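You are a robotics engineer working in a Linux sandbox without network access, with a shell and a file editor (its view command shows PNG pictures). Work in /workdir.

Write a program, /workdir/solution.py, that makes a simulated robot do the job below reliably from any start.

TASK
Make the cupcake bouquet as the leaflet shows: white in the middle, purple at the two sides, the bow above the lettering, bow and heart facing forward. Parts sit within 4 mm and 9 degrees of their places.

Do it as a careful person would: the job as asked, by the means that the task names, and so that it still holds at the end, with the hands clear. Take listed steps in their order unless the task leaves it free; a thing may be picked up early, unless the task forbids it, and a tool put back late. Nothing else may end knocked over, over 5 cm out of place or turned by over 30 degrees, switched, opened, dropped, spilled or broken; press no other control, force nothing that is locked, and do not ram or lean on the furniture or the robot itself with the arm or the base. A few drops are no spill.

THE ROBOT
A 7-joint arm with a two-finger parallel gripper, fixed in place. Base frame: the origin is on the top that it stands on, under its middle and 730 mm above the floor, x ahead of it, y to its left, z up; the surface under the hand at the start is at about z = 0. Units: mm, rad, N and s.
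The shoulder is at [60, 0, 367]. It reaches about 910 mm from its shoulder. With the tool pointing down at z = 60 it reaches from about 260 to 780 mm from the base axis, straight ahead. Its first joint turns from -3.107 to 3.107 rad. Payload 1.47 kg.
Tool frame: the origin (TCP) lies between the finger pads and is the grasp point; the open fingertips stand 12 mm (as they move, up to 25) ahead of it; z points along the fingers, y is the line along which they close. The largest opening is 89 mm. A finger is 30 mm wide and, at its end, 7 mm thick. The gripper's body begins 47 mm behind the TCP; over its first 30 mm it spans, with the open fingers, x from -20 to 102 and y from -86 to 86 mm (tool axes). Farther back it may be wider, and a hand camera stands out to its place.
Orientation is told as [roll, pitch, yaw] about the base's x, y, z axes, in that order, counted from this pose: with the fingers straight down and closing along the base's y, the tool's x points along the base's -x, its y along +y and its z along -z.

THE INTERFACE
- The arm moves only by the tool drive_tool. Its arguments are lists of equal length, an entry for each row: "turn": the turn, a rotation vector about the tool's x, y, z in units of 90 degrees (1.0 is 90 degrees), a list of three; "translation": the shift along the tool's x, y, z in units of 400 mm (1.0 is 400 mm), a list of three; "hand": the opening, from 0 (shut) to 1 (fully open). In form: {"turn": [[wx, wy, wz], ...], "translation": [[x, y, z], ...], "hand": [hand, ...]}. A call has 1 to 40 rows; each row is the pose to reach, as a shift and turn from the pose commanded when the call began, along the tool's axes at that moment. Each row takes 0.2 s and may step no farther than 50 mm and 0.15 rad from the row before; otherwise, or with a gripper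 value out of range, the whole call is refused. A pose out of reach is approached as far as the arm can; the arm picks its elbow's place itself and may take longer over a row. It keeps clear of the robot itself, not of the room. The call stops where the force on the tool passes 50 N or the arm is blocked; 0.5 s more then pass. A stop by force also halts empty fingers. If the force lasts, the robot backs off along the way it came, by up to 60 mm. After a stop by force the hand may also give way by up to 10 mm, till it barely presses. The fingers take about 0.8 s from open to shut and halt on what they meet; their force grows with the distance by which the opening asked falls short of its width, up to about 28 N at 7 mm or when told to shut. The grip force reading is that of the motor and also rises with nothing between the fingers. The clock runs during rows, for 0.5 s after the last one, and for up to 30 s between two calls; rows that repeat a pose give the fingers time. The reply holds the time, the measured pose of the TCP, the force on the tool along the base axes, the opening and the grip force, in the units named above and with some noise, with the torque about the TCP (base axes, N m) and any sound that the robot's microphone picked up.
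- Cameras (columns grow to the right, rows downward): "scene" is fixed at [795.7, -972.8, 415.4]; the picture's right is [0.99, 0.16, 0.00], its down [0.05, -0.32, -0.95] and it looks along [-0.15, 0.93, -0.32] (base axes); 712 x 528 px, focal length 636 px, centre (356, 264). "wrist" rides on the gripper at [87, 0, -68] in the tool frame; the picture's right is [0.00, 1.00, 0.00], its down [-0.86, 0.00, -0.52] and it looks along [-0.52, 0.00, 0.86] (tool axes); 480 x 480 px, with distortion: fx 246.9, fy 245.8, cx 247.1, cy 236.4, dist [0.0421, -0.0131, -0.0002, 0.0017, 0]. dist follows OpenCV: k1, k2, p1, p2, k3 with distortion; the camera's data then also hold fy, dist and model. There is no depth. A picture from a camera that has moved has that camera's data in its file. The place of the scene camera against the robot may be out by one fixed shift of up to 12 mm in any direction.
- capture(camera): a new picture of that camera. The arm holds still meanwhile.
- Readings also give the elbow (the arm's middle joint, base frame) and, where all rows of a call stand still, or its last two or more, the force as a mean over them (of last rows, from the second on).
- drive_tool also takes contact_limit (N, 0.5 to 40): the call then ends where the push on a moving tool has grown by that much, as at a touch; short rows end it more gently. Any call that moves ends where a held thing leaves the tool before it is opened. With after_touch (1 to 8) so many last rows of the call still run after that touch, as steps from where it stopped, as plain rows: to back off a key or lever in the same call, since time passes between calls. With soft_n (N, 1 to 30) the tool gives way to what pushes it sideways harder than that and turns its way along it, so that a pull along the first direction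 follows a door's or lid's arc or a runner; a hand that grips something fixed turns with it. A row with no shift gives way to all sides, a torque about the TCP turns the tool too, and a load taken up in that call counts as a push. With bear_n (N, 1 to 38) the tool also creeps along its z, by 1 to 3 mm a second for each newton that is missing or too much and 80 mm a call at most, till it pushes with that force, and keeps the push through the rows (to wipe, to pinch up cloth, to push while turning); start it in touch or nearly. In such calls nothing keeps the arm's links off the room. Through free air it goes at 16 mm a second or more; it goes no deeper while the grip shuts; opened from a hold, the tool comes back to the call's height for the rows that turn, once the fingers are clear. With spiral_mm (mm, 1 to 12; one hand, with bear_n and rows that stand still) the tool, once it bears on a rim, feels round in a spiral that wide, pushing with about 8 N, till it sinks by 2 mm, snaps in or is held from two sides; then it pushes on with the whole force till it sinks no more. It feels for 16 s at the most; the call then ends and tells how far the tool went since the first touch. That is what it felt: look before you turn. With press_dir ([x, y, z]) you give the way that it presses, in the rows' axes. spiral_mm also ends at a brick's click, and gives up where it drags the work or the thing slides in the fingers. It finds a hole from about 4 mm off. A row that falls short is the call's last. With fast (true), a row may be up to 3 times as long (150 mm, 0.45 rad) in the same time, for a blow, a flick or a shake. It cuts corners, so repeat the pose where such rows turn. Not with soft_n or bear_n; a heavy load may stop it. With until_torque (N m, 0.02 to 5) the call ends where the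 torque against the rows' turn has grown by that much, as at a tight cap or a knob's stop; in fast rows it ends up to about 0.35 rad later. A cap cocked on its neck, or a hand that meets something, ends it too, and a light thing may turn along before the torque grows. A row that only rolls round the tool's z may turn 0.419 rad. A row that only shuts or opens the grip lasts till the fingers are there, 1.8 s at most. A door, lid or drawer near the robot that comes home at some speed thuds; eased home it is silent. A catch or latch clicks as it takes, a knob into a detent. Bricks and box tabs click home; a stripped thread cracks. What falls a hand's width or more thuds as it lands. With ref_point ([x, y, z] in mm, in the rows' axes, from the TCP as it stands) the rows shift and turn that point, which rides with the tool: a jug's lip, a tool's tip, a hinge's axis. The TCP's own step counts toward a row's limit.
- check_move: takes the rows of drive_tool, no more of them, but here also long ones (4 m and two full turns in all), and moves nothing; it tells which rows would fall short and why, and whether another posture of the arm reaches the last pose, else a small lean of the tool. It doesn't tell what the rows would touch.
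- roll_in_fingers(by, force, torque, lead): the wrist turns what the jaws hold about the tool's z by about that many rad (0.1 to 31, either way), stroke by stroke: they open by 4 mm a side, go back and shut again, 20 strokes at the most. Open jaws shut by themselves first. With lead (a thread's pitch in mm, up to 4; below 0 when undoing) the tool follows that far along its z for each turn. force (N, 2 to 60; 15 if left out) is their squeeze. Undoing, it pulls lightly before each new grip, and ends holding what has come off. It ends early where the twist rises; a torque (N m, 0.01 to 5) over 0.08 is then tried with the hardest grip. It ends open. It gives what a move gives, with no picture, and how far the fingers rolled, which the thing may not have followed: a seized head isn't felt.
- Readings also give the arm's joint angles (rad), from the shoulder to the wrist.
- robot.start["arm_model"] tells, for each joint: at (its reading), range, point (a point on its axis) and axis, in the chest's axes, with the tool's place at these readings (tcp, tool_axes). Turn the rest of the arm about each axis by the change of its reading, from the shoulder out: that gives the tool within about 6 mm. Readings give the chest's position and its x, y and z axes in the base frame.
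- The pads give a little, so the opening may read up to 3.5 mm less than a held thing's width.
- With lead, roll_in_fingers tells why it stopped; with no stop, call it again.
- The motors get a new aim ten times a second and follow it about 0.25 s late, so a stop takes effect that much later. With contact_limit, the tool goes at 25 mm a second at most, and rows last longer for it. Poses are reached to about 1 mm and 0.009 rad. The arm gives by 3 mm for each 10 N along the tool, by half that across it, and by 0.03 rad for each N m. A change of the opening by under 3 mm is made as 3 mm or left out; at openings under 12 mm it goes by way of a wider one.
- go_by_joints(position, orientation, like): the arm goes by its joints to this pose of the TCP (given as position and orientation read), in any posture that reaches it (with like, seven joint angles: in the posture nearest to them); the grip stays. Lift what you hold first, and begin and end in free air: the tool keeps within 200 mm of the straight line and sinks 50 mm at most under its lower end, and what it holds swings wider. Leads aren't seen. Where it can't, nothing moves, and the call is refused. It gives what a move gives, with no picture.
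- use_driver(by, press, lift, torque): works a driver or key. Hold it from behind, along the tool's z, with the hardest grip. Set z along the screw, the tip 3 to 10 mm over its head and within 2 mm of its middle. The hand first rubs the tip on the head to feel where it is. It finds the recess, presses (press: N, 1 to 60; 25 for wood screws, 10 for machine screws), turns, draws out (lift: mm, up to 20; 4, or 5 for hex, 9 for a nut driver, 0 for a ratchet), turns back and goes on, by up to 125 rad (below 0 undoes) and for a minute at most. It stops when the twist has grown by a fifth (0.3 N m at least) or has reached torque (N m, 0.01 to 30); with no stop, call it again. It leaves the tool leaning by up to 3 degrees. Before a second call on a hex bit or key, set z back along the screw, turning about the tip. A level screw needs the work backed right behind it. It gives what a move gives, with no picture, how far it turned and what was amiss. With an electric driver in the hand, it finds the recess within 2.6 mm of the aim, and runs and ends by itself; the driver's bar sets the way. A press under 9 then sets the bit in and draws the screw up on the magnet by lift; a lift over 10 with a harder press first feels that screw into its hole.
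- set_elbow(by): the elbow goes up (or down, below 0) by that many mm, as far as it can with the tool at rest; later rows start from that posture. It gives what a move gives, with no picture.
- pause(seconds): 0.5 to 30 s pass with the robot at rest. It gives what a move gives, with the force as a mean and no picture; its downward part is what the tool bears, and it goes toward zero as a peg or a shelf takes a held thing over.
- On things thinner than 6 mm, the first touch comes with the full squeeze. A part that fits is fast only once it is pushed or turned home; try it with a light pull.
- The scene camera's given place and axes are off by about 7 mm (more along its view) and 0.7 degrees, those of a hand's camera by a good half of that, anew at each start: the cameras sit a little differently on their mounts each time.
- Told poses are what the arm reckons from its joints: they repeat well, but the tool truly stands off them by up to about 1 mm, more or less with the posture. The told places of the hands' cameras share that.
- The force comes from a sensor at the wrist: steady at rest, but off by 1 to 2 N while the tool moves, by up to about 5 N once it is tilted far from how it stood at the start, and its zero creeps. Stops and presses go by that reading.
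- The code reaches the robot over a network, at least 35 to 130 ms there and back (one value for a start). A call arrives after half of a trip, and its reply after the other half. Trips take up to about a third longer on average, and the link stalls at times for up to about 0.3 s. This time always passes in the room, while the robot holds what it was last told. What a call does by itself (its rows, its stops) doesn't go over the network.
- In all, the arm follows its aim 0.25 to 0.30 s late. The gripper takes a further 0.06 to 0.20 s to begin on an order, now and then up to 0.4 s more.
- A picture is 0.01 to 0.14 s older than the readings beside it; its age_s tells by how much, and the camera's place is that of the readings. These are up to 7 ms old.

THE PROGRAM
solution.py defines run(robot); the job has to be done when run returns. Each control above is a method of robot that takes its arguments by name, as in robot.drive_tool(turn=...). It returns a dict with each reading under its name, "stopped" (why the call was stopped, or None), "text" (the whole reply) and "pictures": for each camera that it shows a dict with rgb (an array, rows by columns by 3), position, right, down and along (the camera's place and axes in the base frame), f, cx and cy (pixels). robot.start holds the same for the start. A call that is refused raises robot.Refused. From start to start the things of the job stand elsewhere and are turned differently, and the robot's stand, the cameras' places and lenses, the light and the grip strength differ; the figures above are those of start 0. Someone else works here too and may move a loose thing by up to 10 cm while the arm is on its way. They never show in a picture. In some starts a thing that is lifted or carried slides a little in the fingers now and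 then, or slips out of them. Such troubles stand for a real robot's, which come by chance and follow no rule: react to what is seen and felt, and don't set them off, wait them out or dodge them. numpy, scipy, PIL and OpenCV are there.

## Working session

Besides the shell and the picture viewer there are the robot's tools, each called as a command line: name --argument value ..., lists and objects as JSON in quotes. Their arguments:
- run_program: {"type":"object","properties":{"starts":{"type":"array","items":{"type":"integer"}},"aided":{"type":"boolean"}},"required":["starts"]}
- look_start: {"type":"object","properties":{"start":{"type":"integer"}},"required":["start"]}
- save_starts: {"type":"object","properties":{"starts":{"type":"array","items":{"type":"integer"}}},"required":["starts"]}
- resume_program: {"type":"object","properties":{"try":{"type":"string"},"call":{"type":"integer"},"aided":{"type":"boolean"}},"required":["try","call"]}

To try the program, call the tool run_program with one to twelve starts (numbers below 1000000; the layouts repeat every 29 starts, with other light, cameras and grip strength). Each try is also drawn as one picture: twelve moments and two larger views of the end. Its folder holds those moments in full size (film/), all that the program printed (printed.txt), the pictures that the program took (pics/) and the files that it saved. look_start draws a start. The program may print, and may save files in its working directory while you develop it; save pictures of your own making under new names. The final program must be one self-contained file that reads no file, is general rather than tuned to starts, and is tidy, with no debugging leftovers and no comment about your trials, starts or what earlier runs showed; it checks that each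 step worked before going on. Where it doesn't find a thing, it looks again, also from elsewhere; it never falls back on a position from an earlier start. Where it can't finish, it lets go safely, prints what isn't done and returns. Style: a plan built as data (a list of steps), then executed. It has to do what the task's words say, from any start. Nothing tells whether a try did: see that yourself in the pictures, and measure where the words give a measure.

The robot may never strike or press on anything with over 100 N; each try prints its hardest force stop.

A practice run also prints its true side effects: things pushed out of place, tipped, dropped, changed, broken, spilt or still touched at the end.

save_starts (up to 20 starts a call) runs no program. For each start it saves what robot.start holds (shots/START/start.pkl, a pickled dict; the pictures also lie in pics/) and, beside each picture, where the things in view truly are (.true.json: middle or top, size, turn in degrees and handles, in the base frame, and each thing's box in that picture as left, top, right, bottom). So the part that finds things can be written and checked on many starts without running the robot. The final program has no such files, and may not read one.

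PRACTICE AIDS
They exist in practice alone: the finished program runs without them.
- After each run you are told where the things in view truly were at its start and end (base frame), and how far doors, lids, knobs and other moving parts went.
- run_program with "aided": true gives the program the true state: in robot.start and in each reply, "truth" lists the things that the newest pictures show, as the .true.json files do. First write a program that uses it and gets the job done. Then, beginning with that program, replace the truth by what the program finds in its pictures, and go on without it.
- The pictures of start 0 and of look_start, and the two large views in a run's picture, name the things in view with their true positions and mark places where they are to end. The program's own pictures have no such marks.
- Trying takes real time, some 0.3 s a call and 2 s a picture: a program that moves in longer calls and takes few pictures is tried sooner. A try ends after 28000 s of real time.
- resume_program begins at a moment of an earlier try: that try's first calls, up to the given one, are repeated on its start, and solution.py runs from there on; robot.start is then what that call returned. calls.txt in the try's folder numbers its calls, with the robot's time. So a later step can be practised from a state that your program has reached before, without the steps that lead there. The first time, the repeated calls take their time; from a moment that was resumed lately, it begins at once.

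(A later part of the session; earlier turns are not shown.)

```bash
cd /workdir && cp solution.py /tmp/final_067.py && cp -r src /tmp/src_067 && for s in 189 192 196; do echo == $s; cat runs/067_start$s/printed.txt | tail -3; ls runs/067_start$s; tail -5 runs/067_start$s/calls.txt | cut -c1-250; done; cat dev/build.sh; cat dev/mkr.py; cat dev/sum.sh dev/rs.sh
```

```text
== 189
Stopped because no bow can be gripped. Not done: bow (front).
calls.txt
film
film.png
pics
printed.txt
solution.py
644 944.1 s go_by_joints
645 948.4 s go_by_joints
646 951.8 s go_by_joints
647 951.9 s capture
648 955.7 s go_by_joints
== 192
Stopped because no bow can be gripped. Not done: bow (front).
calls.txt
film
film.png
pics
printed.txt
solution.py
670 968.9 s go_by_joints
671 970.4 s go_by_joints
672 971.8 s go_by_joints
673 973.2 s go_by_joints
674 974.7 s go_by_joints
== 196
Stopped because the arm has no clear way. Not done: heart (back), bow (front).
calls.txt
film
film.png
pics
printed.txt
solution.py
688 930.0 s capture
689 937.7 s drive_tool
690 938.7 s drive_tool
691 940.5 s drive_tool
692 942.3 s go_by_joints
#!/bin/sh
cd /workdir
if [ "$1" = final ]; then cat src/*.py | grep -v 'file=_LOG' > solution.py; else cat src/*.py dev/wrap.py > solution.py; fi
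python3 -m py_compile solution.py && rm -rf __pycache__; wc -l solution.py
# mkr.py RUN N_DONE [drop spec] : dev build that resumes the run at the look after N_DONE steps; prints the call
import sys,pickle,glob
run,n=sys.argv[1],int(sys.argv[2]); drops=sys.argv[3] if len(sys.argv)>3 else '{}'
L=pickle.load(open(f'/workdir/runs/{run}/log.pkl','rb'))
c=[i for i,(nm,k,d) in enumerate(L) if isinstance(d,dict) and d.get('world') and len(d['world']['done'])==n and d['tag'].endswith('attempt')][0]
w=L[c][2]['world']
snip=f'''
_W=dict(error={w['error'].tolist()},cast={w['cast'].tolist()},things={[(a,b.tolist()) for a,b in w['things']]},done={w['done']})
_DROPS={drops}
_K={{k.name:k for k in (POT,RACK,LEAFLET,CUP,HEART,BOW)+CUPCAKES}}
_ji=Job.__init__
def _jinit(self,robot):
    robot.start=dict(robot.pause(seconds=0.5),pictures=robot.capture(camera='wrist')['pictures']); _ji(self,robot)
Job.__init__=_jinit
def begin(self):
    self.lens=Lens(self.robot.start['pictures']['wrist'],self.mount); self.lens.error=np.array(_W['error']); self.lens.cast=np.array(_W['cast'],np.float32); T=self.table
    for n,p in _W['things']:
        th=Thing(_K[n],np.array(p))
        setattr(T,n,th) if n in('pot','rack','leaflet') else T.loose.append(th)
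    T.done=[PLAN[i] for i in _W['done']]; T.ground=[np.array(p) for p in {[b[:2,3].tolist() for a,b in [d['world'] for nm,k,d in L if isinstance(d,dict) and d.get('world') and 'execute' in d['tag']][0]['things'][3:]]}]
    self.arm.asked=self.arm.opening
Job.begin=begin
def _drop(self,where):
    todo=_DROPS.get(self.held.kind.name,[])
    if todo and todo[0][0]=='lay' and where=='lift':
        _,(x,y,yaw)=todo.pop(0); a=self.arm.asked; d=about(2,yaw*DEG)@X; k=self.held.kind
        foot=np.r_[x,y,12]-k.middle[2]*d
        for tl in (50,35,20,10):
            end=_ho(self,[pose(foot,axes_along(d*math.tan(tl*DEG)+Z,np.cross(d,Z)))])
            if end is not None: break
        self.arm.slide(pose(-10*Z)@end@inv(self.held.pose),pace=4,contact_limit=2); self.arm.grip(50); self.arm.slide(self.arm.tool@pose(-60*Z)); self.arm.grip(a); print('NOTE dev lay',tl,file=_LOG); self.measure_held()
    if todo and todo[0][0]==where:
        _,shift=todo.pop(0); a=self.arm.asked
        self.arm.slide(pose(shift)@self.arm.tool); self.arm.grip(80); self.arm.slide(pose(Z*40)@self.arm.tool); self.arm.grip(a); print('NOTE dev drop',where,file=_LOG); self.measure_held()
_take=Job.take
def take(self,*a):
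    _take(self,*a); _drop(self,'lift')
Job.take=take
_ho=Job.hover_over
def hover_over(self,*a):
    r=_ho(self,*a)
    if r is not None: _drop(self,'hover')
    return r
Job.hover_over=hover_over
'''
open('/workdir/solution.py','w').write(''.join(open(f).read() for f in sorted(glob.glob('/workdir/src/*.py')))+snip+(open(sys.argv[4]).read() if len(sys.argv)>4 else '')+open('/workdir/dev/wrap.py').read()); print(c)
#!/bin/sh
# notable events of a run
cd /workdir
for d in runs/$1*; do
  echo "== ${d#*start}: $(tail -1 $d/dev.txt) $(cat $d/printed.txt) $(grep 'seat heart' $d/dev.txt | tail -1 | cut -c9-80)"
  grep -h "RAISED\|STOP\|NOTE\|Error\|REFUSED\|MISSING" $d/dev.txt | grep -v "take .*RAISED\|approach .*RAISED\|insert .*RAISED\|put_down.*RAISED\|attempt.*Lost\|resists\|lower_into/slide.*as much\|lift NOTE\|held 0.[23]\|on pot NOTE.* 0\.0\|on pot NOTE.*e-0" | sed -e 's/execute.attempt.//; s/the force on the tool changed by as much.*/TOUCH/; s/; the commanded pose.*//; s/.*MISSING/MISSING/' | cut -c1-${2:-130}
done
grep -v "   held\| approach \|find_missing\|measure_held \[\] ->\|check_seat\|   pot \|locate_seat\|cupcake \(left\|right\|back\|front\|middle\)\| take \| update " $1/dev.txt | sed 's/\[<pot.*<leaflet[^>]*>\]//' | cut -c1-${2:-170}
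```

View /workdir/runs/067_start189/film.png

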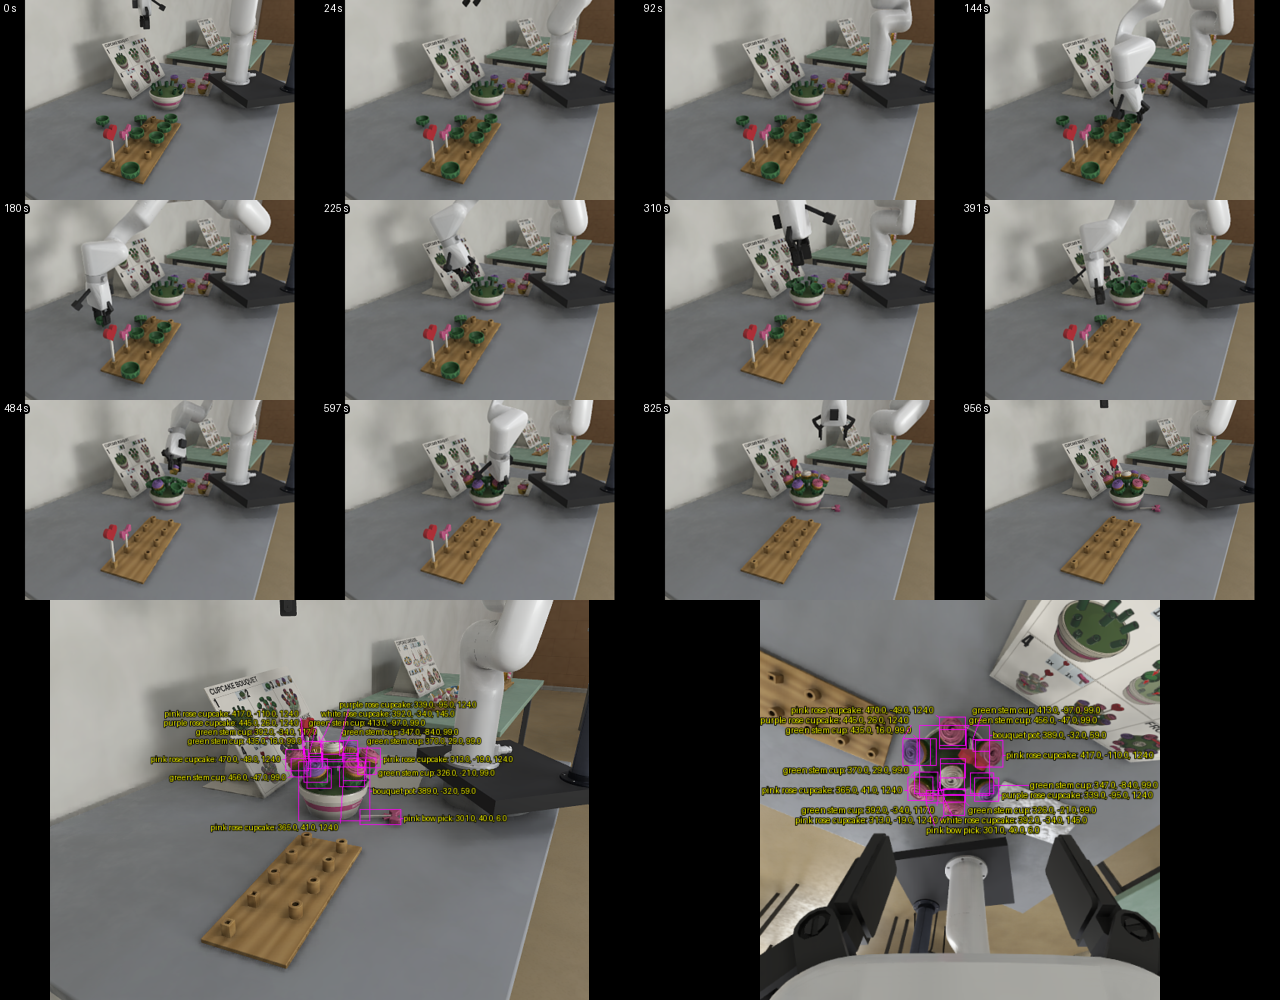

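```bash
cd /workdir && wc -l src/*.py && cat src/80_job.py | head -430
```

```text
   92 src/10_geometry.py
  109 src/20_kinematics.py
  157 src/30_shapes.py
  304 src/40_vision.py
  202 src/50_search.py
  156 src/55_plan.py
  171 src/60_arm.py
  179 src/70_grips.py
  604 src/80_job.py
 1974 total


# ---------------------------------------------------------------- doing the job

ATTEMPTS = 6
REGRIPS = 6, 100, 100  # the cost of setting a part down and taking it again, time after time
TOUCH = {kind: dict(contact_limit=3) if kind in CUPCAKES else dict(contact_limit=8, soft_n=1.8) for kind in HOLDS}

Choice = namedtuple('Choice', 'cost thing useful')


def camera_at(eye, sight, up):
    return pose(eye, axes_along(sight, np.cross(sight, up)))


def sweep(start, shift):
    """Camera poses that cover the table: along an inner ring and back along an outer one."""
    rings = [(480, 470, -26, np.linspace(-100, 80, 5)), (490, 550, 11, np.linspace(75, -105, 7))]
    cameras = []
    for radius, height, lean, azimuths in rings:
        for azimuth in azimuths[::-1] if start > 0 else azimuths:
            outward = about(2, (azimuth + shift) * DEG) @ X
            sight = outward * math.sin(lean * DEG) - Z * math.cos(lean * DEG)
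            cameras.append(camera_at(SHOULDER * X + radius * outward + height * Z, sight, outward))
    return cameras


def stand(thing, views, others, reach):
    """A part fitted as standing quite upright, with its score."""
    axes = axes_along(Z, thing.pose[:3, 0] + 1e-3 * X)
    start, spread = Thing(thing.kind, pose(thing.middle - thing.kind.middle, axes)), UPRIGHT.copy()
    if not on_pot(thing):
        low, high = FLOORS[thing.kind]
        start.pose[2, 3], spread[2] = np.clip(start.pose[2, 3], low, high), 0.15 + (high - low) / 6
    return best_fit([start], views, others, spread, reach)


def refit(thing, views, others):
    """A loose part as close views show it, with its score. Nearly upright is taken for quite upright."""
    fits = [best_fit([thing], views, others, LOOSE / 2, reach) for reach in (3, 6)]
    if thing.tilt < 25 * DEG:
        fits += [stand(thing, views, others, reach) for reach in (3, 6)]
    if max(score for _, score in fits) < SURE:
        fits.append(settle(thing.kind, thing.middle, views, others, lowest(thing) - 10 if on_pot(thing) else 0))
    seen, score = max(fits, key=lambda pair: pair[1])
    if seen.kind is CUP and seen.tilt > 25 * DEG:  # its bowl has the same outline either way up
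        flipped = Thing(CUP, seen.pose @ pose(2 * CUP.middle, about(0, math.pi)))
        seen, score = best_fit([seen, flipped], views, others, LOOSE / 2, 3)
    if seen.tilt < (6 if seen.kind is CUP or on_pot(seen) else 19) * DEG:
        seen, _ = stand(seen, views, others, 4)
    return seen, score


class Held:
    """A part in the fingers: its pose in the tool's frame, its shape as the pads squeeze it, and where it was."""

    def __init__(self, origin, hold, at, opening):
        self.origin, self.kind, self.hold, self.pose = origin, origin.kind, hold, at
        self.squeeze = inv(at) @ np.diag([1, 1 if self.kind in PICKS else opening / hold.width, 1, 1]) @ at

    def thing(self, tool, seated=False):
        parts = [part.moved(self.squeeze) for part in (as_seated(self.kind) if seated else self.kind).parts]
        return Thing(Kind(self.kind.name, parts, self.kind.middle[2]), tool @ self.pose)

    def seen_in(self, view, seated):
        """The part as a view shows it, and the score of that.

        It counts as having slid or swivelled only if that shows plainly, which it does least along the line of sight.
        """
        def tried(shift, pitch, spread, reach):
            guess = Thing(start.kind, frame @ pose(shift * X, about(1, pitch)) @ inv(frame) @ start.pose)
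            return best_fit([guess], [view], [], spread, reach, frame)

        def merit(found):
            return found[1] - min(0.4 * apart(found[0].pose, start.pose)[1], 0.12)

        start = self.thing(view.tool, seated)
        frame = pose(start.middle, axes_along(start.middle - view.eye, view.tool[:3, 0]))
        steady = tried(0, 0, (1, 0.4, 0.05, 0.005, 0.04, 0.005), 4)
        pitches = (0,) if steady[1] > 0.7 else (-0.9, -0.6, -0.3, -0.12, 0, 0.12, 0.3, 0.6, 0.9)
        slid, score = max((tried(shift, pitch, (3, 0.4, 4, 0.005, 0.12 if pitch else 0.03, 0.005), 6)
                           for shift in (-6, 0, 6) for pitch in pitches), key=merit)
        slid.pose = pose(-1.3 * frame[:3, 2]) @ slid.pose  # rounded edges make a part look a little farther off
        across, _, along = apply(inv(frame), slid.middle)
        way = math.hypot(across, (0.3 if seated else 0.6) * along, 15 * apart(slid.pose, start.pose)[1])
        return (slid, score) if way > 3 and merit((slid, score)) > 1.12 * merit(steady) else steady

    def gauge(self, view):
        """Finds how a pick has slid and swivelled from where its stick and its head end, seen against the rack."""
        def moved(x):
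            return pivot @ turn(1, x[0] / 100) @ inv(pivot) @ self.pose @ pose(x[1] * Z)

        def misfit(x):
            tops = [view.project(apply(view.tool @ moved(x), part.points))[:, 1].min() for part in self.kind.parts]
            return norm(np.r_[pixels[ends.argmax(1), 1] - (tops[0], min(tops[1:])), 0.3 * x[1]]) ** 2

        pivot = pose(apply(self.pose, self.kind.middle))
        pixels = view.project(apply(view.tool, np.linspace((-120, 0, 60), (60, 0, 60), 300)))
        colours = sample(view.rgb, pixels)
        head, stick, wood = (likeness(colours, name) for name in (self.kind.parts[1].colour, 'white', 'wood'))
        before = np.r_[np.zeros(9), np.ones(8) / 8]
        ends = np.array([np.convolve(inner, before, 'same') * np.convolve(outer, before[::-1], 'same')
                         for inner, outer in ((stick, wood), (head, stick))])
        print('   gauge', ends.max(1), minimize(misfit, np.zeros(2)).x, file=_LOG)
        if ends.max(1).min() > 0.4:
            self.pose = moved(minimize(misfit, np.zeros(2)).x)

    def balls(self):
        return np.array([np.r_[apply(self.pose, z * Z), radius] for z, radius in BULK[self.kind]])


class Job:
    def __init__(self, robot):
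        self.robot, self.arm, self.table = robot, Arm(robot), Table()
        self.mount = inv(self.arm.tool) @ camera_pose(robot.start['pictures']['wrist'])
        self.lens = self.held = self.lost = None
        self.sweep_shifts = itertools.cycle((0, 15, -12, 8, -6))  # in degrees: each sweep looks from elsewhere
        self.work, self.failed = None, []  # tool poses: the latest aim, and those that led to trouble
        self.pot_stayed = False  # it seemed to have moved during this step, but close views denied that

    # looking

    def picture(self):
        return self.robot.capture(camera='wrist')['pictures']['wrist']

    def view(self, picture):
        view = View(picture, self.lens, self.arm.opening)
        return view.without([self.held.thing(view.tool)]) if self.held else view

    def look(self):
        return self.view(self.picture())

    def sweep_pictures(self):
        start, shift = bearing(self.arm.tool[:3, 3]), next(self.sweep_shifts)
        self.stand_back()
        pictures = []
        for posture in postures(np.array(sweep(start, shift)) @ inv(self.mount), samples=181):
            with contextlib.suppress(NoWay):
                self.go(posture)
                pictures.append(self.picture())
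        return pictures

    def views_of(self, point, distance, slant, count):
        """Views of a point from several sides, each from the handiest pose that is clear."""
        views = []
        for side in around(count) + bearing(point) + math.pi:
            sights = [about(2, side + turned) @ about(1, math.pi - slant * share * DEG) @ Z
                      for turned in (0, -0.5, 0.5) for share in (1, 0.4, -0.4)]
            tools = np.array([camera_at(point - sight * (distance + back), sight, about(2, side + math.pi + roll) @ X)
                              for back in (0, 50, 120) for sight in sights for roll in around(12)]) @ inv(self.mount)
            q = postures(tools)
            tools, q = tools[np.isfinite(q[:, 0])], q[np.isfinite(q[:, 0])]
            astray = norm((tools @ self.mount)[:, :3, 3] - point + sights[0] * distance, axis=1)
            cost = awkwardness(q) + astray / 40 + tools[:, :2, 0] @ sights[0][:2]
            cost[clearance(*robot_balls(q, self.hand()), self.table.things()) < 30] = np.inf
            if np.isfinite(cost).any():
                with contextlib.suppress(NoWay):
                    self.go(q[cost.argmin()])
                    views.append(self.look())
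        return views

    def close_views(self, thing):
        return self.views_of(thing.middle, 190, 30, 3)

    def begin(self):
        """Finds everything on the table and calibrates the camera, on the fingers and then on the pot."""
        table = self.table
        self.arm.slide(pose(Z * max(400 - self.arm.tool[2, 3], 0)) @ self.arm.tool, pace=40)
        pictures = [self.robot.start['pictures']['wrist']] + self.sweep_pictures()
        self.lens = lens_from_fingers(pictures, self.mount)
        views = [self.view(picture) for picture in pictures]
        table.update(views)
        if not table.pot:
            self.find_missing()
        views += self.inspect_pot()
        agreeing = [view for view in views
                    if view.shows(table.pot.middle) and table.pot_stands_at(table.pot.pose, [view])]
        table.pot = fit(table.pot, agreeing, table.around_pot(), FLAT, 6, calibrate=True)
        table.refine(table.loose + [table.rack], views)
        self.find_missing()

    def find_missing(self, near=None):
        """Looks again, first around a place and then over the whole table, until nothing is missing."""
        held = self.held.kind if self.held else None
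        if not held and self.arm.opening < 50:
            self.stand_back()
            self.arm.grip(FULL_OPENING)  # shut fingers hide the middle of the picture
        if near is not None:
            self.table.update(self.views_of(np.r_[near[:2], 40], 380, 20, 3), held)
        for _ in range(2):
            if self.table.missing(held):
                self.table.update([self.view(picture) for picture in self.sweep_pictures()], held)

    def inspect_pot(self):
        """Places the pot from close views, and gives those views."""
        table = self.table
        for _ in range(3):
            if not table.pot:
                break
            views = self.views_of(table.pot.middle + 25 * Z, 200 if table.done else 170, 24, 3)
            table.update_pot(views)
            table.update_pot(views[-1:])
            views = [view for view in views if not table.gone(table.pot, [view], table.things(but=table.pot))]
            pot = fit(Thing(table.bouquet(), table.pot.pose), views, table.around_pot(), FLAT, 5)
            if len(views) > 1 and all(table.pot_stands_at(pot.pose, [view]) for view in views):
                table.pot.pose = pot.pose
                return views
            if not views:
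                self.find_missing(table.pot.middle)
        raise Trouble('the pot was not found')

    # moving

    def hand(self):
        """Balls that fill the hand and what it holds."""
        balls = hand_balls(self.arm.opening)
        return np.r_[balls, self.held.balls()] if self.held else balls

    def go(self, posture):
        for _ in range(4):
            if self.arm.travel(posture, self.hand(), self.table.things(), carrying=bool(self.held)):
                return
            if not self.held:
                break
            self.measure_held()
        raise Trouble('the arm was stopped on its way')

    def go_to_work(self, hover, tool):
        """Goes to the posture from which a tool pose is reached."""
        self.work = tool
        self.go(hover)

    def stand_back(self):
        self.go(postures([neutral(bearing(self.arm.tool[:3, 3]))])[0])

    def withdraw(self, direction, distance):
        """Goes straight away, carrying on after stops that a sliding part causes."""
        goal = pose(direction * distance) @ self.arm.tool
        for _ in range(3):
            if self.arm.slide(goal, pace=12) < 5 or not self.arm.stopped:
                return

    # taking a part

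    def choose(self, things, targets):
        """The thing that is easiest to bring to one of the target poses, with the grips that would do.

        Things close to the pot go first, before the bouquet grows over them.
        """
        def effort(choice):
            return choice.cost - 20 * (norm((choice.thing.middle - self.table.pot.middle)[:2]) < 160)

        obstacles = self.table.things(but=things[0] if on_pot(things[0]) else None)
        useful = functools.cache(functools.partial(useful_grips, things[0].kind, targets, obstacles, self.failed))
        choices = [Choice(grip.cost, thing, useful) for thing in things if (grip := self.grip_for(thing, useful))]
        return min(choices, key=effort, default=Choice(np.inf, None, useful))

    def grip_for(self, thing, useful):
        return best_grip(thing, useful, self.mount[:3, 3], self.table.things(but=thing), self.failed)

    def sight(self, thing, views):
        """Brings the pose of a loose part up to date from close views."""
        others = self.table.things(but=thing)
        seen, score = refit(thing, views, others)
        if score < LIKELY or self.table.gone(seen, views[-1:], others):
            self.table.forget(thing)
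            raise Lost(thing.kind, thing.middle)
        across = thing.pose[:3, 0]
        if thing.kind in PICKS:
            across = seen.pose[:3, 0] * math.copysign(1, seen.pose[:3, 0] @ across)
        thing.pose = pose(seen.pose[:3, 3], axes_along(seen.axis, across))  # of all that look alike, the least turned
        return score

    def approach(self, thing, useful):
        """Brings the open hand over a part, looks at it and its neighbours, and gives the grip and the views."""
        table, views = self.table, []
        if thing.tilt > 12 * DEG:
            views = self.close_views(thing)
            self.sight(thing, views)
        for _ in range(3):
            grip = self.grip_for(thing, useful)
            if not grip:
                break
            print('   grip', f'cost {grip.cost:.1f} w {grip.hold.width} open {grip.opening} lean {math.asin(-grip.tool[2, 0]) / DEG:.0f}', grip.posture, file=_LOG)
            self.arm.grip(grip.opening)
            self.go_to_work(grip.posture, thing.pose @ grip.tool)
            views.append(self.look())
            self.sight(thing, views)
            nearby = [other for other in table.loose + [table.rack]
                      if other and other is not thing and norm(other.middle - thing.middle) < 130 + other.kind.radius]
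            for other in nearby:
                if table.gone(other, views[-1:], table.things(but=other)):
                    table.forget(other)
                    raise Lost(other.kind, other.middle)
            (cost,), _ = taking_costs(thing, grip.tool[None], grip.opening, self.mount[:3, 3], table.things(but=thing))
            distance, angle = apart(self.arm.tool, thing.pose @ grip.tool @ pose(-HOVER * Z))
            if cost < np.inf and distance < 20 and angle < 12 * DEG:
                return grip, views
        raise Trouble(f'the {thing.kind.name} cannot be gripped')

    def close_on(self, thing, grip, views):
        """Feels the way down around a part, centres on it by a last look and shuts the fingers."""
        arm = self.arm
        arm.slide(thing.pose @ grip.tool @ pose(-45 * Z))
        if arm.slide(thing.pose @ grip.tool, pace=5, contact_limit=5) > 2.5:
            raise Trouble(f'the hand did not get to the {thing.kind.name}')
        self.sight(thing, views + [self.look()])
        distance, angle = apart(arm.tool, thing.pose @ grip.tool)
        if distance > 7 or angle > 10 * DEG:
            raise Trouble(f'the {thing.kind.name} has shifted')
        if distance > 1.2 or angle > 1.5 * DEG:
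            arm.slide(thing.pose @ grip.tool, pace=3, contact_limit=5)
        for opening in grip.hold.squeeze:
            arm.grip(opening)
        arm.await_steady_grip()
        if abs(arm.opening - grip.hold.width + 1) > 4 and thing.kind not in CUPCAKES:
            raise Trouble(f'the fingers missed the {thing.kind.name}')

    def take(self, thing, useful):
        arm = self.arm
        grip, views = self.approach(thing, useful)
        try:
            self.close_on(thing, grip, views)
        except Trouble:
            arm.grip(grip.opening)
            self.withdraw(-arm.tool[:3, 2], HOVER)
            raise
        self.table.forget(thing)
        off_centre = (inv(arm.tool) @ thing.pose @ grip.tool)[:3, 3] * (1, 0, 1)
        self.held = Held(thing, grip.hold, pose(off_centre) @ inv(grip.tool), arm.opening)
        for stroke in lifts(thing, arm.tool, hand_balls(arm.opening), self.table.things()):
            print('   lift NOTE', stroke, file=_LOG) if stroke[:2].any() else 0
            self.withdraw(unit(stroke), norm(stroke))
        self.measure_held()

    def measure_held(self, seated=False):
        """Sees how the part sits in the fingers, and gives the view, in which it is then masked out.

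        A pick shows too little of itself for that, so it is only felt to be there.
        """
        arm, kind = self.arm, self.held.kind
        view = View(self.picture(), self.lens, arm.opening)
        start = self.held.thing(view.tool)
        seen, score = (start, 0) if kind in PICKS else self.held.seen_in(view, seated)
        felt = arm.grip_force > 0.45 and (kind in CUPCAKES or arm.opening > arm.asked + 2)
        print('   held', f'{score:.2f}', self.arm.opening, self.arm.grip_force, (seen.middle - start.middle) @ view.tool[:3, :3], untwist(seen.pose @ inv(start.pose))[3:] @ view.tool[:3, :3] / DEG, 'NOTE' if norm(seen.middle - start.middle) > 2.5 or 0 < score < 0.35 else '', file=_LOG)
        if not felt and (kind not in CUPCAKES or score < FAINT):
            self.held = None
            raise Lost(kind, start.middle)
        if score > FAINT and max(norm(seen.middle - start.middle), apart(seen.pose, start.pose)[0]) > 1:
            self.held.pose = inv(view.tool) @ seen.pose
        return view.without([seen])

    def gauge_pick(self):
        """Measures the held pick over the rack, against whose wood its stick shows, unless its head hides that."""
        pick = self.held.thing(np.eye(4))
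        if self.table.rack and angle_between(pick.axis, self.mount[:3, 3] - pick.middle) > 30 * DEG:
            if self.hover_over(self.table.rack.pose @ pose(block((0, 35), (0, -15), [10]))) is not None:
                self.held.gauge(View(self.picture(), self.lens))

    def fetch(self, step):
        """Takes a part for a step. One that is hard to bring to its place is first set down in a handier way."""
        table, kind = self.table, step.kind
        for regrip in REGRIPS[1:] if kind in PICKS else REGRIPS:
            if not any(thing.kind is kind for thing in table.loose):
                self.find_missing()
            things = [thing for thing in table.loose if thing.kind is kind]
            things = [thing for thing in things if on_pot(thing)] or things
            if not things:
                raise Trouble(f'no {kind.name} was found')
            direct = self.choose(things, [table.seated(step).pose])
            if direct.cost > regrip + 4 and self.set_aside(things, direct.useful, direct.cost - regrip):
                continue
            if direct.thing:
                return self.take(direct.thing, direct.useful)
            for thing in things:
                self.sight(thing, self.close_views(thing))
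                if kind in PICKS and abs(thing.axis[2]) < 0.4 and not on_pot(thing):
                    self.draw_in(thing)
            break
        raise Trouble(f'no {kind.name} can be gripped')

    def draw_in(self, pick):
        """Draws a fallen pick towards the robot, if there is room, with the fingertips pressed on its head."""
        arm, drag = self.arm, best_drag(pick, self.table.things(but=pick))
        if drag:
            arm.grip(DRAG_OPENING)
            self.go(drag.posture)
            if arm.slide(drag.tool, pace=4, contact_limit=3) < 12:
                arm.bear(-Z, bear_n=3)
                arm.bear(-Z, drag.stroke, bear_n=3)
            self.withdraw(Z, HOVER)
            self.table.forget(pick)
            raise Lost(pick.kind, pick.middle + drag.stroke)

    def set_aside(self, things, useful, budget):
        """Puts one of the things where a useful grip can take it, if that is worth it, and tells whether it did."""
        kind = things[0].kind
        for tilt in SET_DOWN[kind]:
            rests = lying_poses(kind, self.table.free_spot(), tilt)
            rests = [at for at in rests if self.grip_for(Thing(kind, at), useful)] or rests
            choice = self.choose(things, rests)
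            if choice.cost < budget:
                self.take(choice.thing, choice.useful)
                self.put_down(rests)
                return True
        return False

    # putting a part in its place

    def locate_seat(self, step, views):
        """Where a step's part has to go as these views see it, which cancels what the arm is off by just here."""
        table = self.table
        others = table.things(but=table.pot)
        pot = fit(table.pot, views, others, (1.5, 1.5, 0.5, 0.002, 0.002, 0.012), 5)
        print('   pot', round(evidence(Thing(table.bouquet(), pot.pose), views[-1:], table.around_pot()), 2), untwist(inv(table.pot.pose) @ pot.pose) / (1, 1, 1, DEG, DEG, DEG), file=_LOG)
        if not table.pot_stands_at(pot.pose, views[-1:]) or apart(pot.pose, table.pot.pose)[0] > 3:
            if not self.pot_stayed:
                raise Lost(POT, table.pot.middle)
            pot = table.pot
        if step.kind not in CUPCAKES:
            return pot.pose @ seat(step)
        under = Step(1, CUP, step.socket)
        cup = fit(Thing(CUP, pot.pose @ seat(under)), views, table.things(but=under), (1, 1, 0.3, 0.01, 0.01, 0.01), 3)
        return cup.pose @ inv(seat(under)) @ seat(step)

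    def hover_over(self, targets):
        """Carries the held part over the handiest of the targets, and gives the pose that it is to take, or None."""
        grip = inv(self.held.pose)
        ends, (costs,), (hovers,) = placings(self.held.kind, grip[None], self.held.hold.width, targets,
```

```bash
cd /workdir && tail -n +431 src/80_job.py
```

```text
                                             self.table.things(), self.failed)
        costs += 0.15 * norm(hovers - self.arm.joints, axis=1)
        if not np.isfinite(costs).any():
            return None
        best = np.nanargmin(costs)
        self.go_to_work(hovers[best], ends[best] @ grip)
        return ends[best]

    def lower_into(self, step, target):
        """Lowers the held part into its place and tells whether it went in.

        A stem that lands on the socket's rim is let slide down the chamfer.
        """
        arm, axis = self.arm, target[:3, 2]

        def height():
            return (arm.tool @ self.held.pose - target)[:3, 3] @ axis

        arm.slide(target @ inv(self.held.pose), pace=1.8, **TOUCH[step.kind])
        if step.kind not in CUPCAKES and height() > 12:
            self.measure_held()
            arm.bear(-axis, bear_n=5, soft_n=1.2)
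            arm.slide(pose(-height() * axis) @ arm.tool, pace=1.8, **TOUCH[step.kind])
        self.measure_held(seated=True)
        if step.kind in PICKS:
            return height() < 12 and self.resists(-self.table.seated(step).pose[:3, 1])
        foot = arm.tool @ self.held.pose
        return height() < 3.5 and apart(foot, target)[0] < 7 and angle_between(foot[:3, 2], axis) < 10 * DEG

    def resists(self, direction):
        """Whether the held pick resists a light push, as it does once its stick is in the socket."""
        home = self.arm.aim
        left = self.arm.slide(pose(9 * direction) @ home, pace=0.6, contact_limit=2)
        print('   tug', 9 - left, bool(self.arm.stopped), file=_LOG)
        self.arm.slide(home)
        return left > 2

    def insert(self, step):
        """Puts the held part in its place, and tells whether it went in."""
        arm = self.arm
        planned = self.table.seated(step).pose
        end = self.hover_over([planned])
        if end is None:
            self.put_down(None if step.kind in PICKS else [])
            raise Trouble(f'the {step.kind.name} needs another grip')
        spin, depth = inv(planned) @ end, SEAT_DEPTH[step.kind]
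        views = [self.measure_held()]
        target = self.locate_seat(step, views) @ spin
        top, across = arm.tool[:3, 3], self.held.pose[1, :3]
        try:
            for x, y, _ in NUDGES @ np.array([np.cross(across, Z), across]):
                if arm.slide(target @ pose((x, y, depth + 12)) @ inv(self.held.pose), pace=5, contact_limit=3) > 5:
                    break
                target = self.locate_seat(step, views + [self.measure_held()]) @ spin
                arm.slide(target @ pose((x, y, depth + 4)) @ inv(self.held.pose), pace=4, contact_limit=3)
                if self.lower_into(step, target @ pose((x, y, 0))):
                    self.release()
                    self.table.done.append(step)
                    return True
                self.withdraw(target[:3, 2], depth + 8 - (arm.tool @ self.held.pose - target)[:3, 3] @ target[:3, 2])
            return False
        finally:
            self.withdraw(target[:3, 2], (top - arm.tool[:3, 3]) @ target[:3, 2])

    def put_down(self, targets=None):
        """Puts the held part at one of the target poses or back where it stood; failing that, on a free spot."""
        kind, origin = self.held.kind, self.held.origin
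        home = [origin.pose] if origin.tilt < 12 * DEG and not on_pot(origin) else []
        spare = [lying_poses(kind, self.table.free_spot(), tilt) for tilt in SET_DOWN[kind]]
        for poses in filter(None, [home if targets is None else targets, *spare]):
            end = self.hover_over(poses)
            if end is not None:
                self.measure_held()
                return self.let_down(end @ inv(self.held.pose))
        raise Trouble(f'the {kind.name} cannot be set down')

    def let_down(self, goal):
        """Lowers the tool towards a pose until the held part touches, and leaves the part there."""
        self.arm.slide(goal, pace=2, **TOUCH[self.held.kind])
        self.table.loose.append(Thing(self.held.kind, self.arm.tool @ self.held.pose))
        self.release()
        self.withdraw(Z, HOVER)

    def release(self):
        self.arm.grip(self.held.hold.width + RELEASE)
        self.held = None

    # checking

    def sits_right(self, step, views):
        wanted = self.table.seated(step)
        seen, score = best_fit([wanted], views, self.table.things(but=step), LOOSE / 4, 5)
        print('   seat', step.kind.name, step.socket, len(views), f'score {score:.2f} tilt {angle_between(seen.axis, wanted.axis) / DEG:.1f} {apart(seen.pose, wanted.pose)[1] / DEG:.1f}', apply(inv(wanted.pose), seen.middle) - seen.kind.middle, '' if score > LIKELY and in_place(seen, wanted) else 'NOTE', file=_LOG)
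        return score > LIKELY and in_place(seen, wanted)

    def check_seat(self, step, views):
        """Makes sure that a step's part sits in its place; if further views deny it, the part is sought anew."""
        if not self.sits_right(step, views) and not self.sits_right(step, self.inspect_pot()):
            self.table.done.remove(step)
            raise Lost(step.kind, self.table.seated(step).middle)

    def review(self):
        views = self.inspect_pot()
        for step in [step for step in self.table.done if step.kind is not CUP]:
            self.check_seat(step, views)

    # working through the plan

    def recover(self):
        """Seeks what was last found to be gone."""
        lost, self.lost = self.lost, None
        self.pot_stayed = False
        if lost and lost.kind is POT:
            self.inspect_pot()
            self.pot_stayed = norm(self.table.pot.middle - lost.place) < 2
        elif lost:
            self.find_missing(lost.place)

    def attempt(self, step):
        if self.held and self.held.kind is not step.kind:
            self.put_down()
        if not self.held:
            self.fetch(step)
        if not self.insert(step):
            if step.kind in PICKS:
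                self.gauge_pick()
            raise Trouble(f'the {step.kind.name} did not go in')
        self.check_seat(step, [self.look()])

    def next_step(self, plan, failures):
        """Stage follows stage; a step that fails waits until the others of its stage have had their turn."""
        def urgency(step):
            return step.stage, bool(self.held) and self.held.kind is not step.kind, failures[step] // 2

        return min((step for step in plan if step not in self.table.done), key=urgency, default=None)

    def execute(self, plan):
        failures = Counter()
        while True:
            step = self.work = None
            try:
                self.recover()
                step = self.next_step(plan, failures)
                if not step:
                    return self.review()
                self.attempt(step)
            except Trouble as trouble:
                self.lost = trouble if isinstance(trouble, Lost) else None
                if self.work is not None:
                    self.failed.append((self.work, trouble.blame))
                failures[step] += 1
                if failures[step] == ATTEMPTS:
                    raise

    def finish(self):
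        """Leaves the hand empty and clear of everything."""
        with contextlib.suppress(Trouble):
            if self.held:
                self.put_down()
        if self.held:
            self.let_down(pose(-lowest(self.held.thing(self.arm.tool)) * Z) @ self.arm.tool)
        with contextlib.suppress(Trouble):
            self.stand_back()


def run(robot):
    job = Job(robot)
    try:
        job.begin()
        job.execute(PLAN)
    except (Trouble, robot.Refused) as trouble:
        left = [f'{step.kind.name} ({step.socket})' for step in PLAN if step not in job.table.done]
        print(f'Stopped because {trouble}. Not done: {", ".join(left) or "the last check"}.')
    job.finish()
```

```bash
cd /workdir && cat src/70_grips.py; dev/build.sh
```

```text
# ---------------------------------------------------------------- choosing grips

Hold = namedtuple('Hold', [
    'cost',
    'width',  # of the part, between the pads
    'turns',  # of that line from the part's y, in degrees
    'height',  # of that line on the part
    'lean',  # how far the fingers may lean from the part's axis, in degrees
    'spots',  # where the line may meet the pads: off their middle and behind their ends, the best first
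    'squeeze'])  # the openings to ask for, one after the other
PAD_ENDS = (0, 4), (-11, 4), (11, 4), (0, 3), (-13, 3), (13, 3)
HOLDS = {
    CUP: [Hold(0, 50, (0,), 28.2, 90, ((0, 6),), (52, 42)),
          Hold(10, 50, (0,), 28.2, 135, ((0, 6), (-10, 5), (10, 5)), (52, 42))],
    HEART: [Hold(0, 12, (0, 180), 117, 90, ((0, 13), (0, 6)), (15, 0)),
            Hold(3, 50, (90, 270), 122, 135, ((0, 10), *PAD_ENDS), (53, 42)),
            *[Hold(25, STICK, (90, 270), height, 135, PAD_ENDS, (0,)) for height in (74, 45, 15)]],
    BOW: [Hold(0, 14, (0, 180), 78, 90, ((0, 12), (0, 6)), (17, 0)),
          Hold(3, 55, (90, 270), 78, 135, ((0, 10), *PAD_ENDS), (58, 47)),
          *[Hold(25, STICK, (90, 270), height, 135, PAD_ENDS, (0,)) for height in (35, 15)]],
    **{kind: [Hold(0, 48, (0,), 29, 90, ((0, 12), (0, 8)), (52, 43.3)),
              Hold(10, 48, (0,), 29, 135, ((0, 12), (0, 6), (-9, 6), (9, 6)), (52, 43.3))] for kind in CUPCAKES}}
SET_DOWN = {CUP: (0, 50, 90), HEART: (90,), BOW: (90,),  # the tilts, in degrees, at which a part may be set down
            **{kind: (0, 76, 108) for kind in CUPCAKES}}
HOVER, LIFT = 70.0, 50.0
RELEASE = 9.0  # how much wider than a part the fingers open to let it go
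BACK_TO_FRONT = 20  # the cost of turning a pick round; its two faces look alike
DRAG_OPENING = 13.0

Grip = namedtuple('Grip', 'cost hold tool opening posture')  # `tool` is told in the part's frame
Drag = namedtuple('Drag', 'cost tool stroke posture')


def symmetries(kind):
    return turn(2, around(2 if kind in PICKS else 24))


def on_pot(thing):
    return lowest(thing) > 50


def way_out(thing):
    """A part that stands in a socket is drawn out along its axis, any other straight up."""
    return thing.axis if on_pot(thing) and thing.tilt < 40 * DEG else Z


def freeing(thing):
    """The stroke that takes a part out of its socket, or just off the table."""
    socketed = on_pot(thing) or thing.kind not in CUPCAKES and thing.tilt < 12 * DEG
    return way_out(thing) * (SEAT_DEPTH[thing.kind] + 6 if socketed else 8)


def lifts(thing, tool, hand, others):
    """The strokes that free a gripped part and take it up, past whatever overhangs it or the hand."""
    points = np.vstack([part.points[::2] for part in thing.kind.parts])
    centres, radii = np.r_[apply(thing.pose, points), apply(tool, hand[:, :3])], np.r_[0 * points[:, 0], hand[:, 3]]
    first, straight = freeing(thing), way_out(thing) * LIFT
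    ends = np.r_[[straight, -HOVER * tool[:3, 2]], lathe((20, LIFT), (45, LIFT), (45, first[2] + 20), sides=12)]
    tracks = np.r_[np.linspace(first, ends, 6)[1:], [ends + 25 * Z, ends + 50 * Z]]
    gaps = np.minimum(clearance(centres + tracks[:, :, None], radii, others), 9)
    merit = gaps[:5].min(0) + gaps.mean(0) / 2 - norm(ends - straight, axis=1) / 20
    best = np.argmax(merit - 100 * np.isnan(postures(pose(ends) @ tool)[:, 0]))
    return [first, ends[best] - first] if best else [straight]


def lying_poses(kind, place, tilt):
    """Poses in which a part with this tilt is let go at a place: on the table or, a flat pick, just over it."""
    things = [resting(kind, np.r_[place, 0], yaw, tilt) for yaw in around(8 if tilt else 1)]
    return [pose((2 * (kind in PICKS) - lowest(thing)) * Z) @ thing.pose for thing in things]


def stroke_costs(tools, strokes, hand, things):
    """The cost of working at each tool pose, going there and away straight along the strokes.

    It is infinite where that cannot be done. Also gives the postures at the first stroke's far end.
    """
    costs, hovers = np.full(len(tools), np.inf), np.zeros((len(tools), 7))
    gap = clearance(*hand_at(tools, hand), things)
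    left = np.flatnonzero(gap > 1.5)
    q = postures(tools[left])
    left, q = left[np.isfinite(q[:, 0])], q[np.isfinite(q[:, 0])]
    costs[left] = awkwardness(q)
    for stroke in strokes[::-1]:
        hovers[left] = postures((pose(stroke) @ tools)[left], near=q)
        smooth = np.abs(hovers[left] - q).max(1) < 0.8
        costs[left[~smooth]] = np.inf
        left, q = left[smooth], q[smooth]
        costs[left] += 0.5 * awkwardness(hovers[left])
        for share in (0, 0.15, 0.35, 0.65, 1):
            gap[left] = np.minimum(gap[left], clearance(*robot_balls(q + (hovers[left] - q) * share, hand), things))
    return np.where(gap > 1.2, costs + 15 / np.maximum(gap, 1), np.inf), hovers


def distrust(tools, failed):
    """What tool poses cost for being like those that have led to trouble; too much of it rules them out."""
    costs = np.zeros(len(tools))
    for tool, blame in failed:
        off = tools - tool
        costs += blame * ((norm(off[:, :3, 3], axis=1) < 25) & (norm(off[:, :3, :3], axis=(1, 2)) < 0.5))
    return np.where(costs > 40, np.inf, costs)


def placings(kind, grips, width, targets, things, failed):
    """For each grip, each target pose and each turn that leaves the part looking the same:
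    the part's pose, the cost of putting it there and the posture from which to do so."""
    ends = np.concatenate([target @ symmetries(kind) for target in targets])
    outward = np.repeat([way_out(Thing(kind, target)) for target in targets], len(symmetries(kind)), 0)
    hand = np.r_[hand_balls(width + RELEASE), hand_balls(width - 5)]
    tools = (ends @ grips[:, None]).reshape(-1, 4, 4)
    costs, hovers = stroke_costs(tools, [np.tile(outward * HOVER, (len(grips), 1))], hand, things)
    costs += distrust(tools, failed)
    if width == STICK and ends[0, 2, 2] > 0.5:  # on their way out, the fingers would take a standing pick along
        costs += np.inf
    if kind in PICKS:
        costs[1::2] += BACK_TO_FRONT
    return ends, costs.reshape(len(grips), -1), hovers.reshape(len(grips), -1, 7)


def useful_grips(kind, targets, things, failed, hold):
    """The grips of a hold with which a part can be put at one of the targets, and at what cost."""
    options = [(*spot, turned * DEG, lean * DEG) for spot in hold.spots for turned in hold.turns
               for lean in range(-hold.lean, hold.lean + 1, 15)]
    sides, depths, turns, leans = np.transpose(options)
    grips = (pose(hold.height * Z, about(2, turns) @ DOWN_AXES) @ turn(1, leans)
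             @ pose(np.outer(sides, X) + np.outer(depths - fingertip(hold.width - 2), Z)))
    costs = hold.cost + placings(kind, grips, hold.width, targets, things, failed)[1].min(1)
    blind = leans < -20 * DEG  # the part hides its own foot from the camera
    costs += (leans / 0.6) ** 2 + 0.4 * (depths[0] - depths) + 0.5 * np.abs(sides) + (6 if kind in PICKS else 1) * blind
    return grips[np.isfinite(costs)], costs[np.isfinite(costs)]


def taking_costs(thing, grips, opening, eye, others):
    """The cost of taking a part with each grip, and the posture from which to go in."""
    tools, hand = thing.pose @ grips, hand_balls(opening)
    back = -HOVER * tools[:, :3, 2]
    costs, hovers = stroke_costs(tools, [back, freeing(thing)], hand, others)
    costs[clearance(*hand_at(tools, hand), [thing]) < 1] = np.inf
    sights = tools[:, :3, :3] @ eye + tools[:, :3, 3] + back - thing.middle
    hidden = clearance(thing.middle + sights[:, None] * np.linspace(0.25, 1, 8)[:, None], 8, others) < 0
    return costs + 6 * hidden, hovers


def best_grip(thing, useful, eye, others, failed):
    """The best of the grips that `useful` gives for each hold, unlike the tool poses that have failed; or None."""
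    best, least = None, np.inf
    spins = symmetries(thing.kind)[:1 if thing.kind in PICKS else None]
    for hold in HOLDS[thing.kind]:
        if least < hold.cost + 4 or not len(useful(hold)[0]):
            continue
        grips, later = useful(hold)
        grips = (spins @ grips[:, None]).reshape(-1, 4, 4)
        extra = np.repeat(later, len(spins)) + distrust(thing.pose @ grips, failed)
        for spare, tight in ((16, 0), (8, 3)):
            if least > extra.min() + tight + 1:
                costs, hovers = taking_costs(thing, grips, hold.width + spare, eye, others)
                costs += extra + tight
                i = costs.argmin()
                if costs[i] < least:
                    best, least = Grip(costs[i], hold, grips[i], hold.width + spare, hovers[i]), costs[i]
    return best


def best_drag(pick, others):
    """The way to draw a fallen pick by its head to a near and free place, with the hand leaning outward; or None."""
    outward, hand = about(2, bearing(pick.middle)) @ X, hand_balls(DRAG_OPENING)
    head = apply(pick.pose, np.vstack([part.points for part in pick.kind.parts[1:]])) + 3 * Z
    strokes = lathe((50, 0), (90, 0), (140, 0), sides=24)
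    strokes = strokes[clearance(head + np.linspace(0, strokes, 16)[1:, :, None], 0, others).min(0) > 0.5]
    rings = pick.middle + strokes[:, None] + lathe((55, 0), sides=12)
    worth = -strokes @ outward - 250 * (clearance(rings[:, :, None], 0, others) < 0).mean(1)
    drags = []
    for lean, turned in itertools.product((0.5, 1, 1.5), (0, -0.5, 0.5)):
        axes = axes_along(about(2, turned) @ outward * lean - Z, Z)
        tool = pose(np.r_[pick.middle[:2], head[:, 2].max()], axes) @ pose((15, 0, -fingertip(DRAG_OPENING)))
        costs, hovers = stroke_costs(np.tile(tool, (len(strokes), 1, 1)), [HOVER * Z, strokes], hand, others)
        drags += [Drag(costs[i] - worth[i], tool, strokes[i], hovers[i]) for i in np.flatnonzero(costs < np.inf)]
    return min(drags, key=lambda drag: drag.cost, default=None)
2034 solution.py
```

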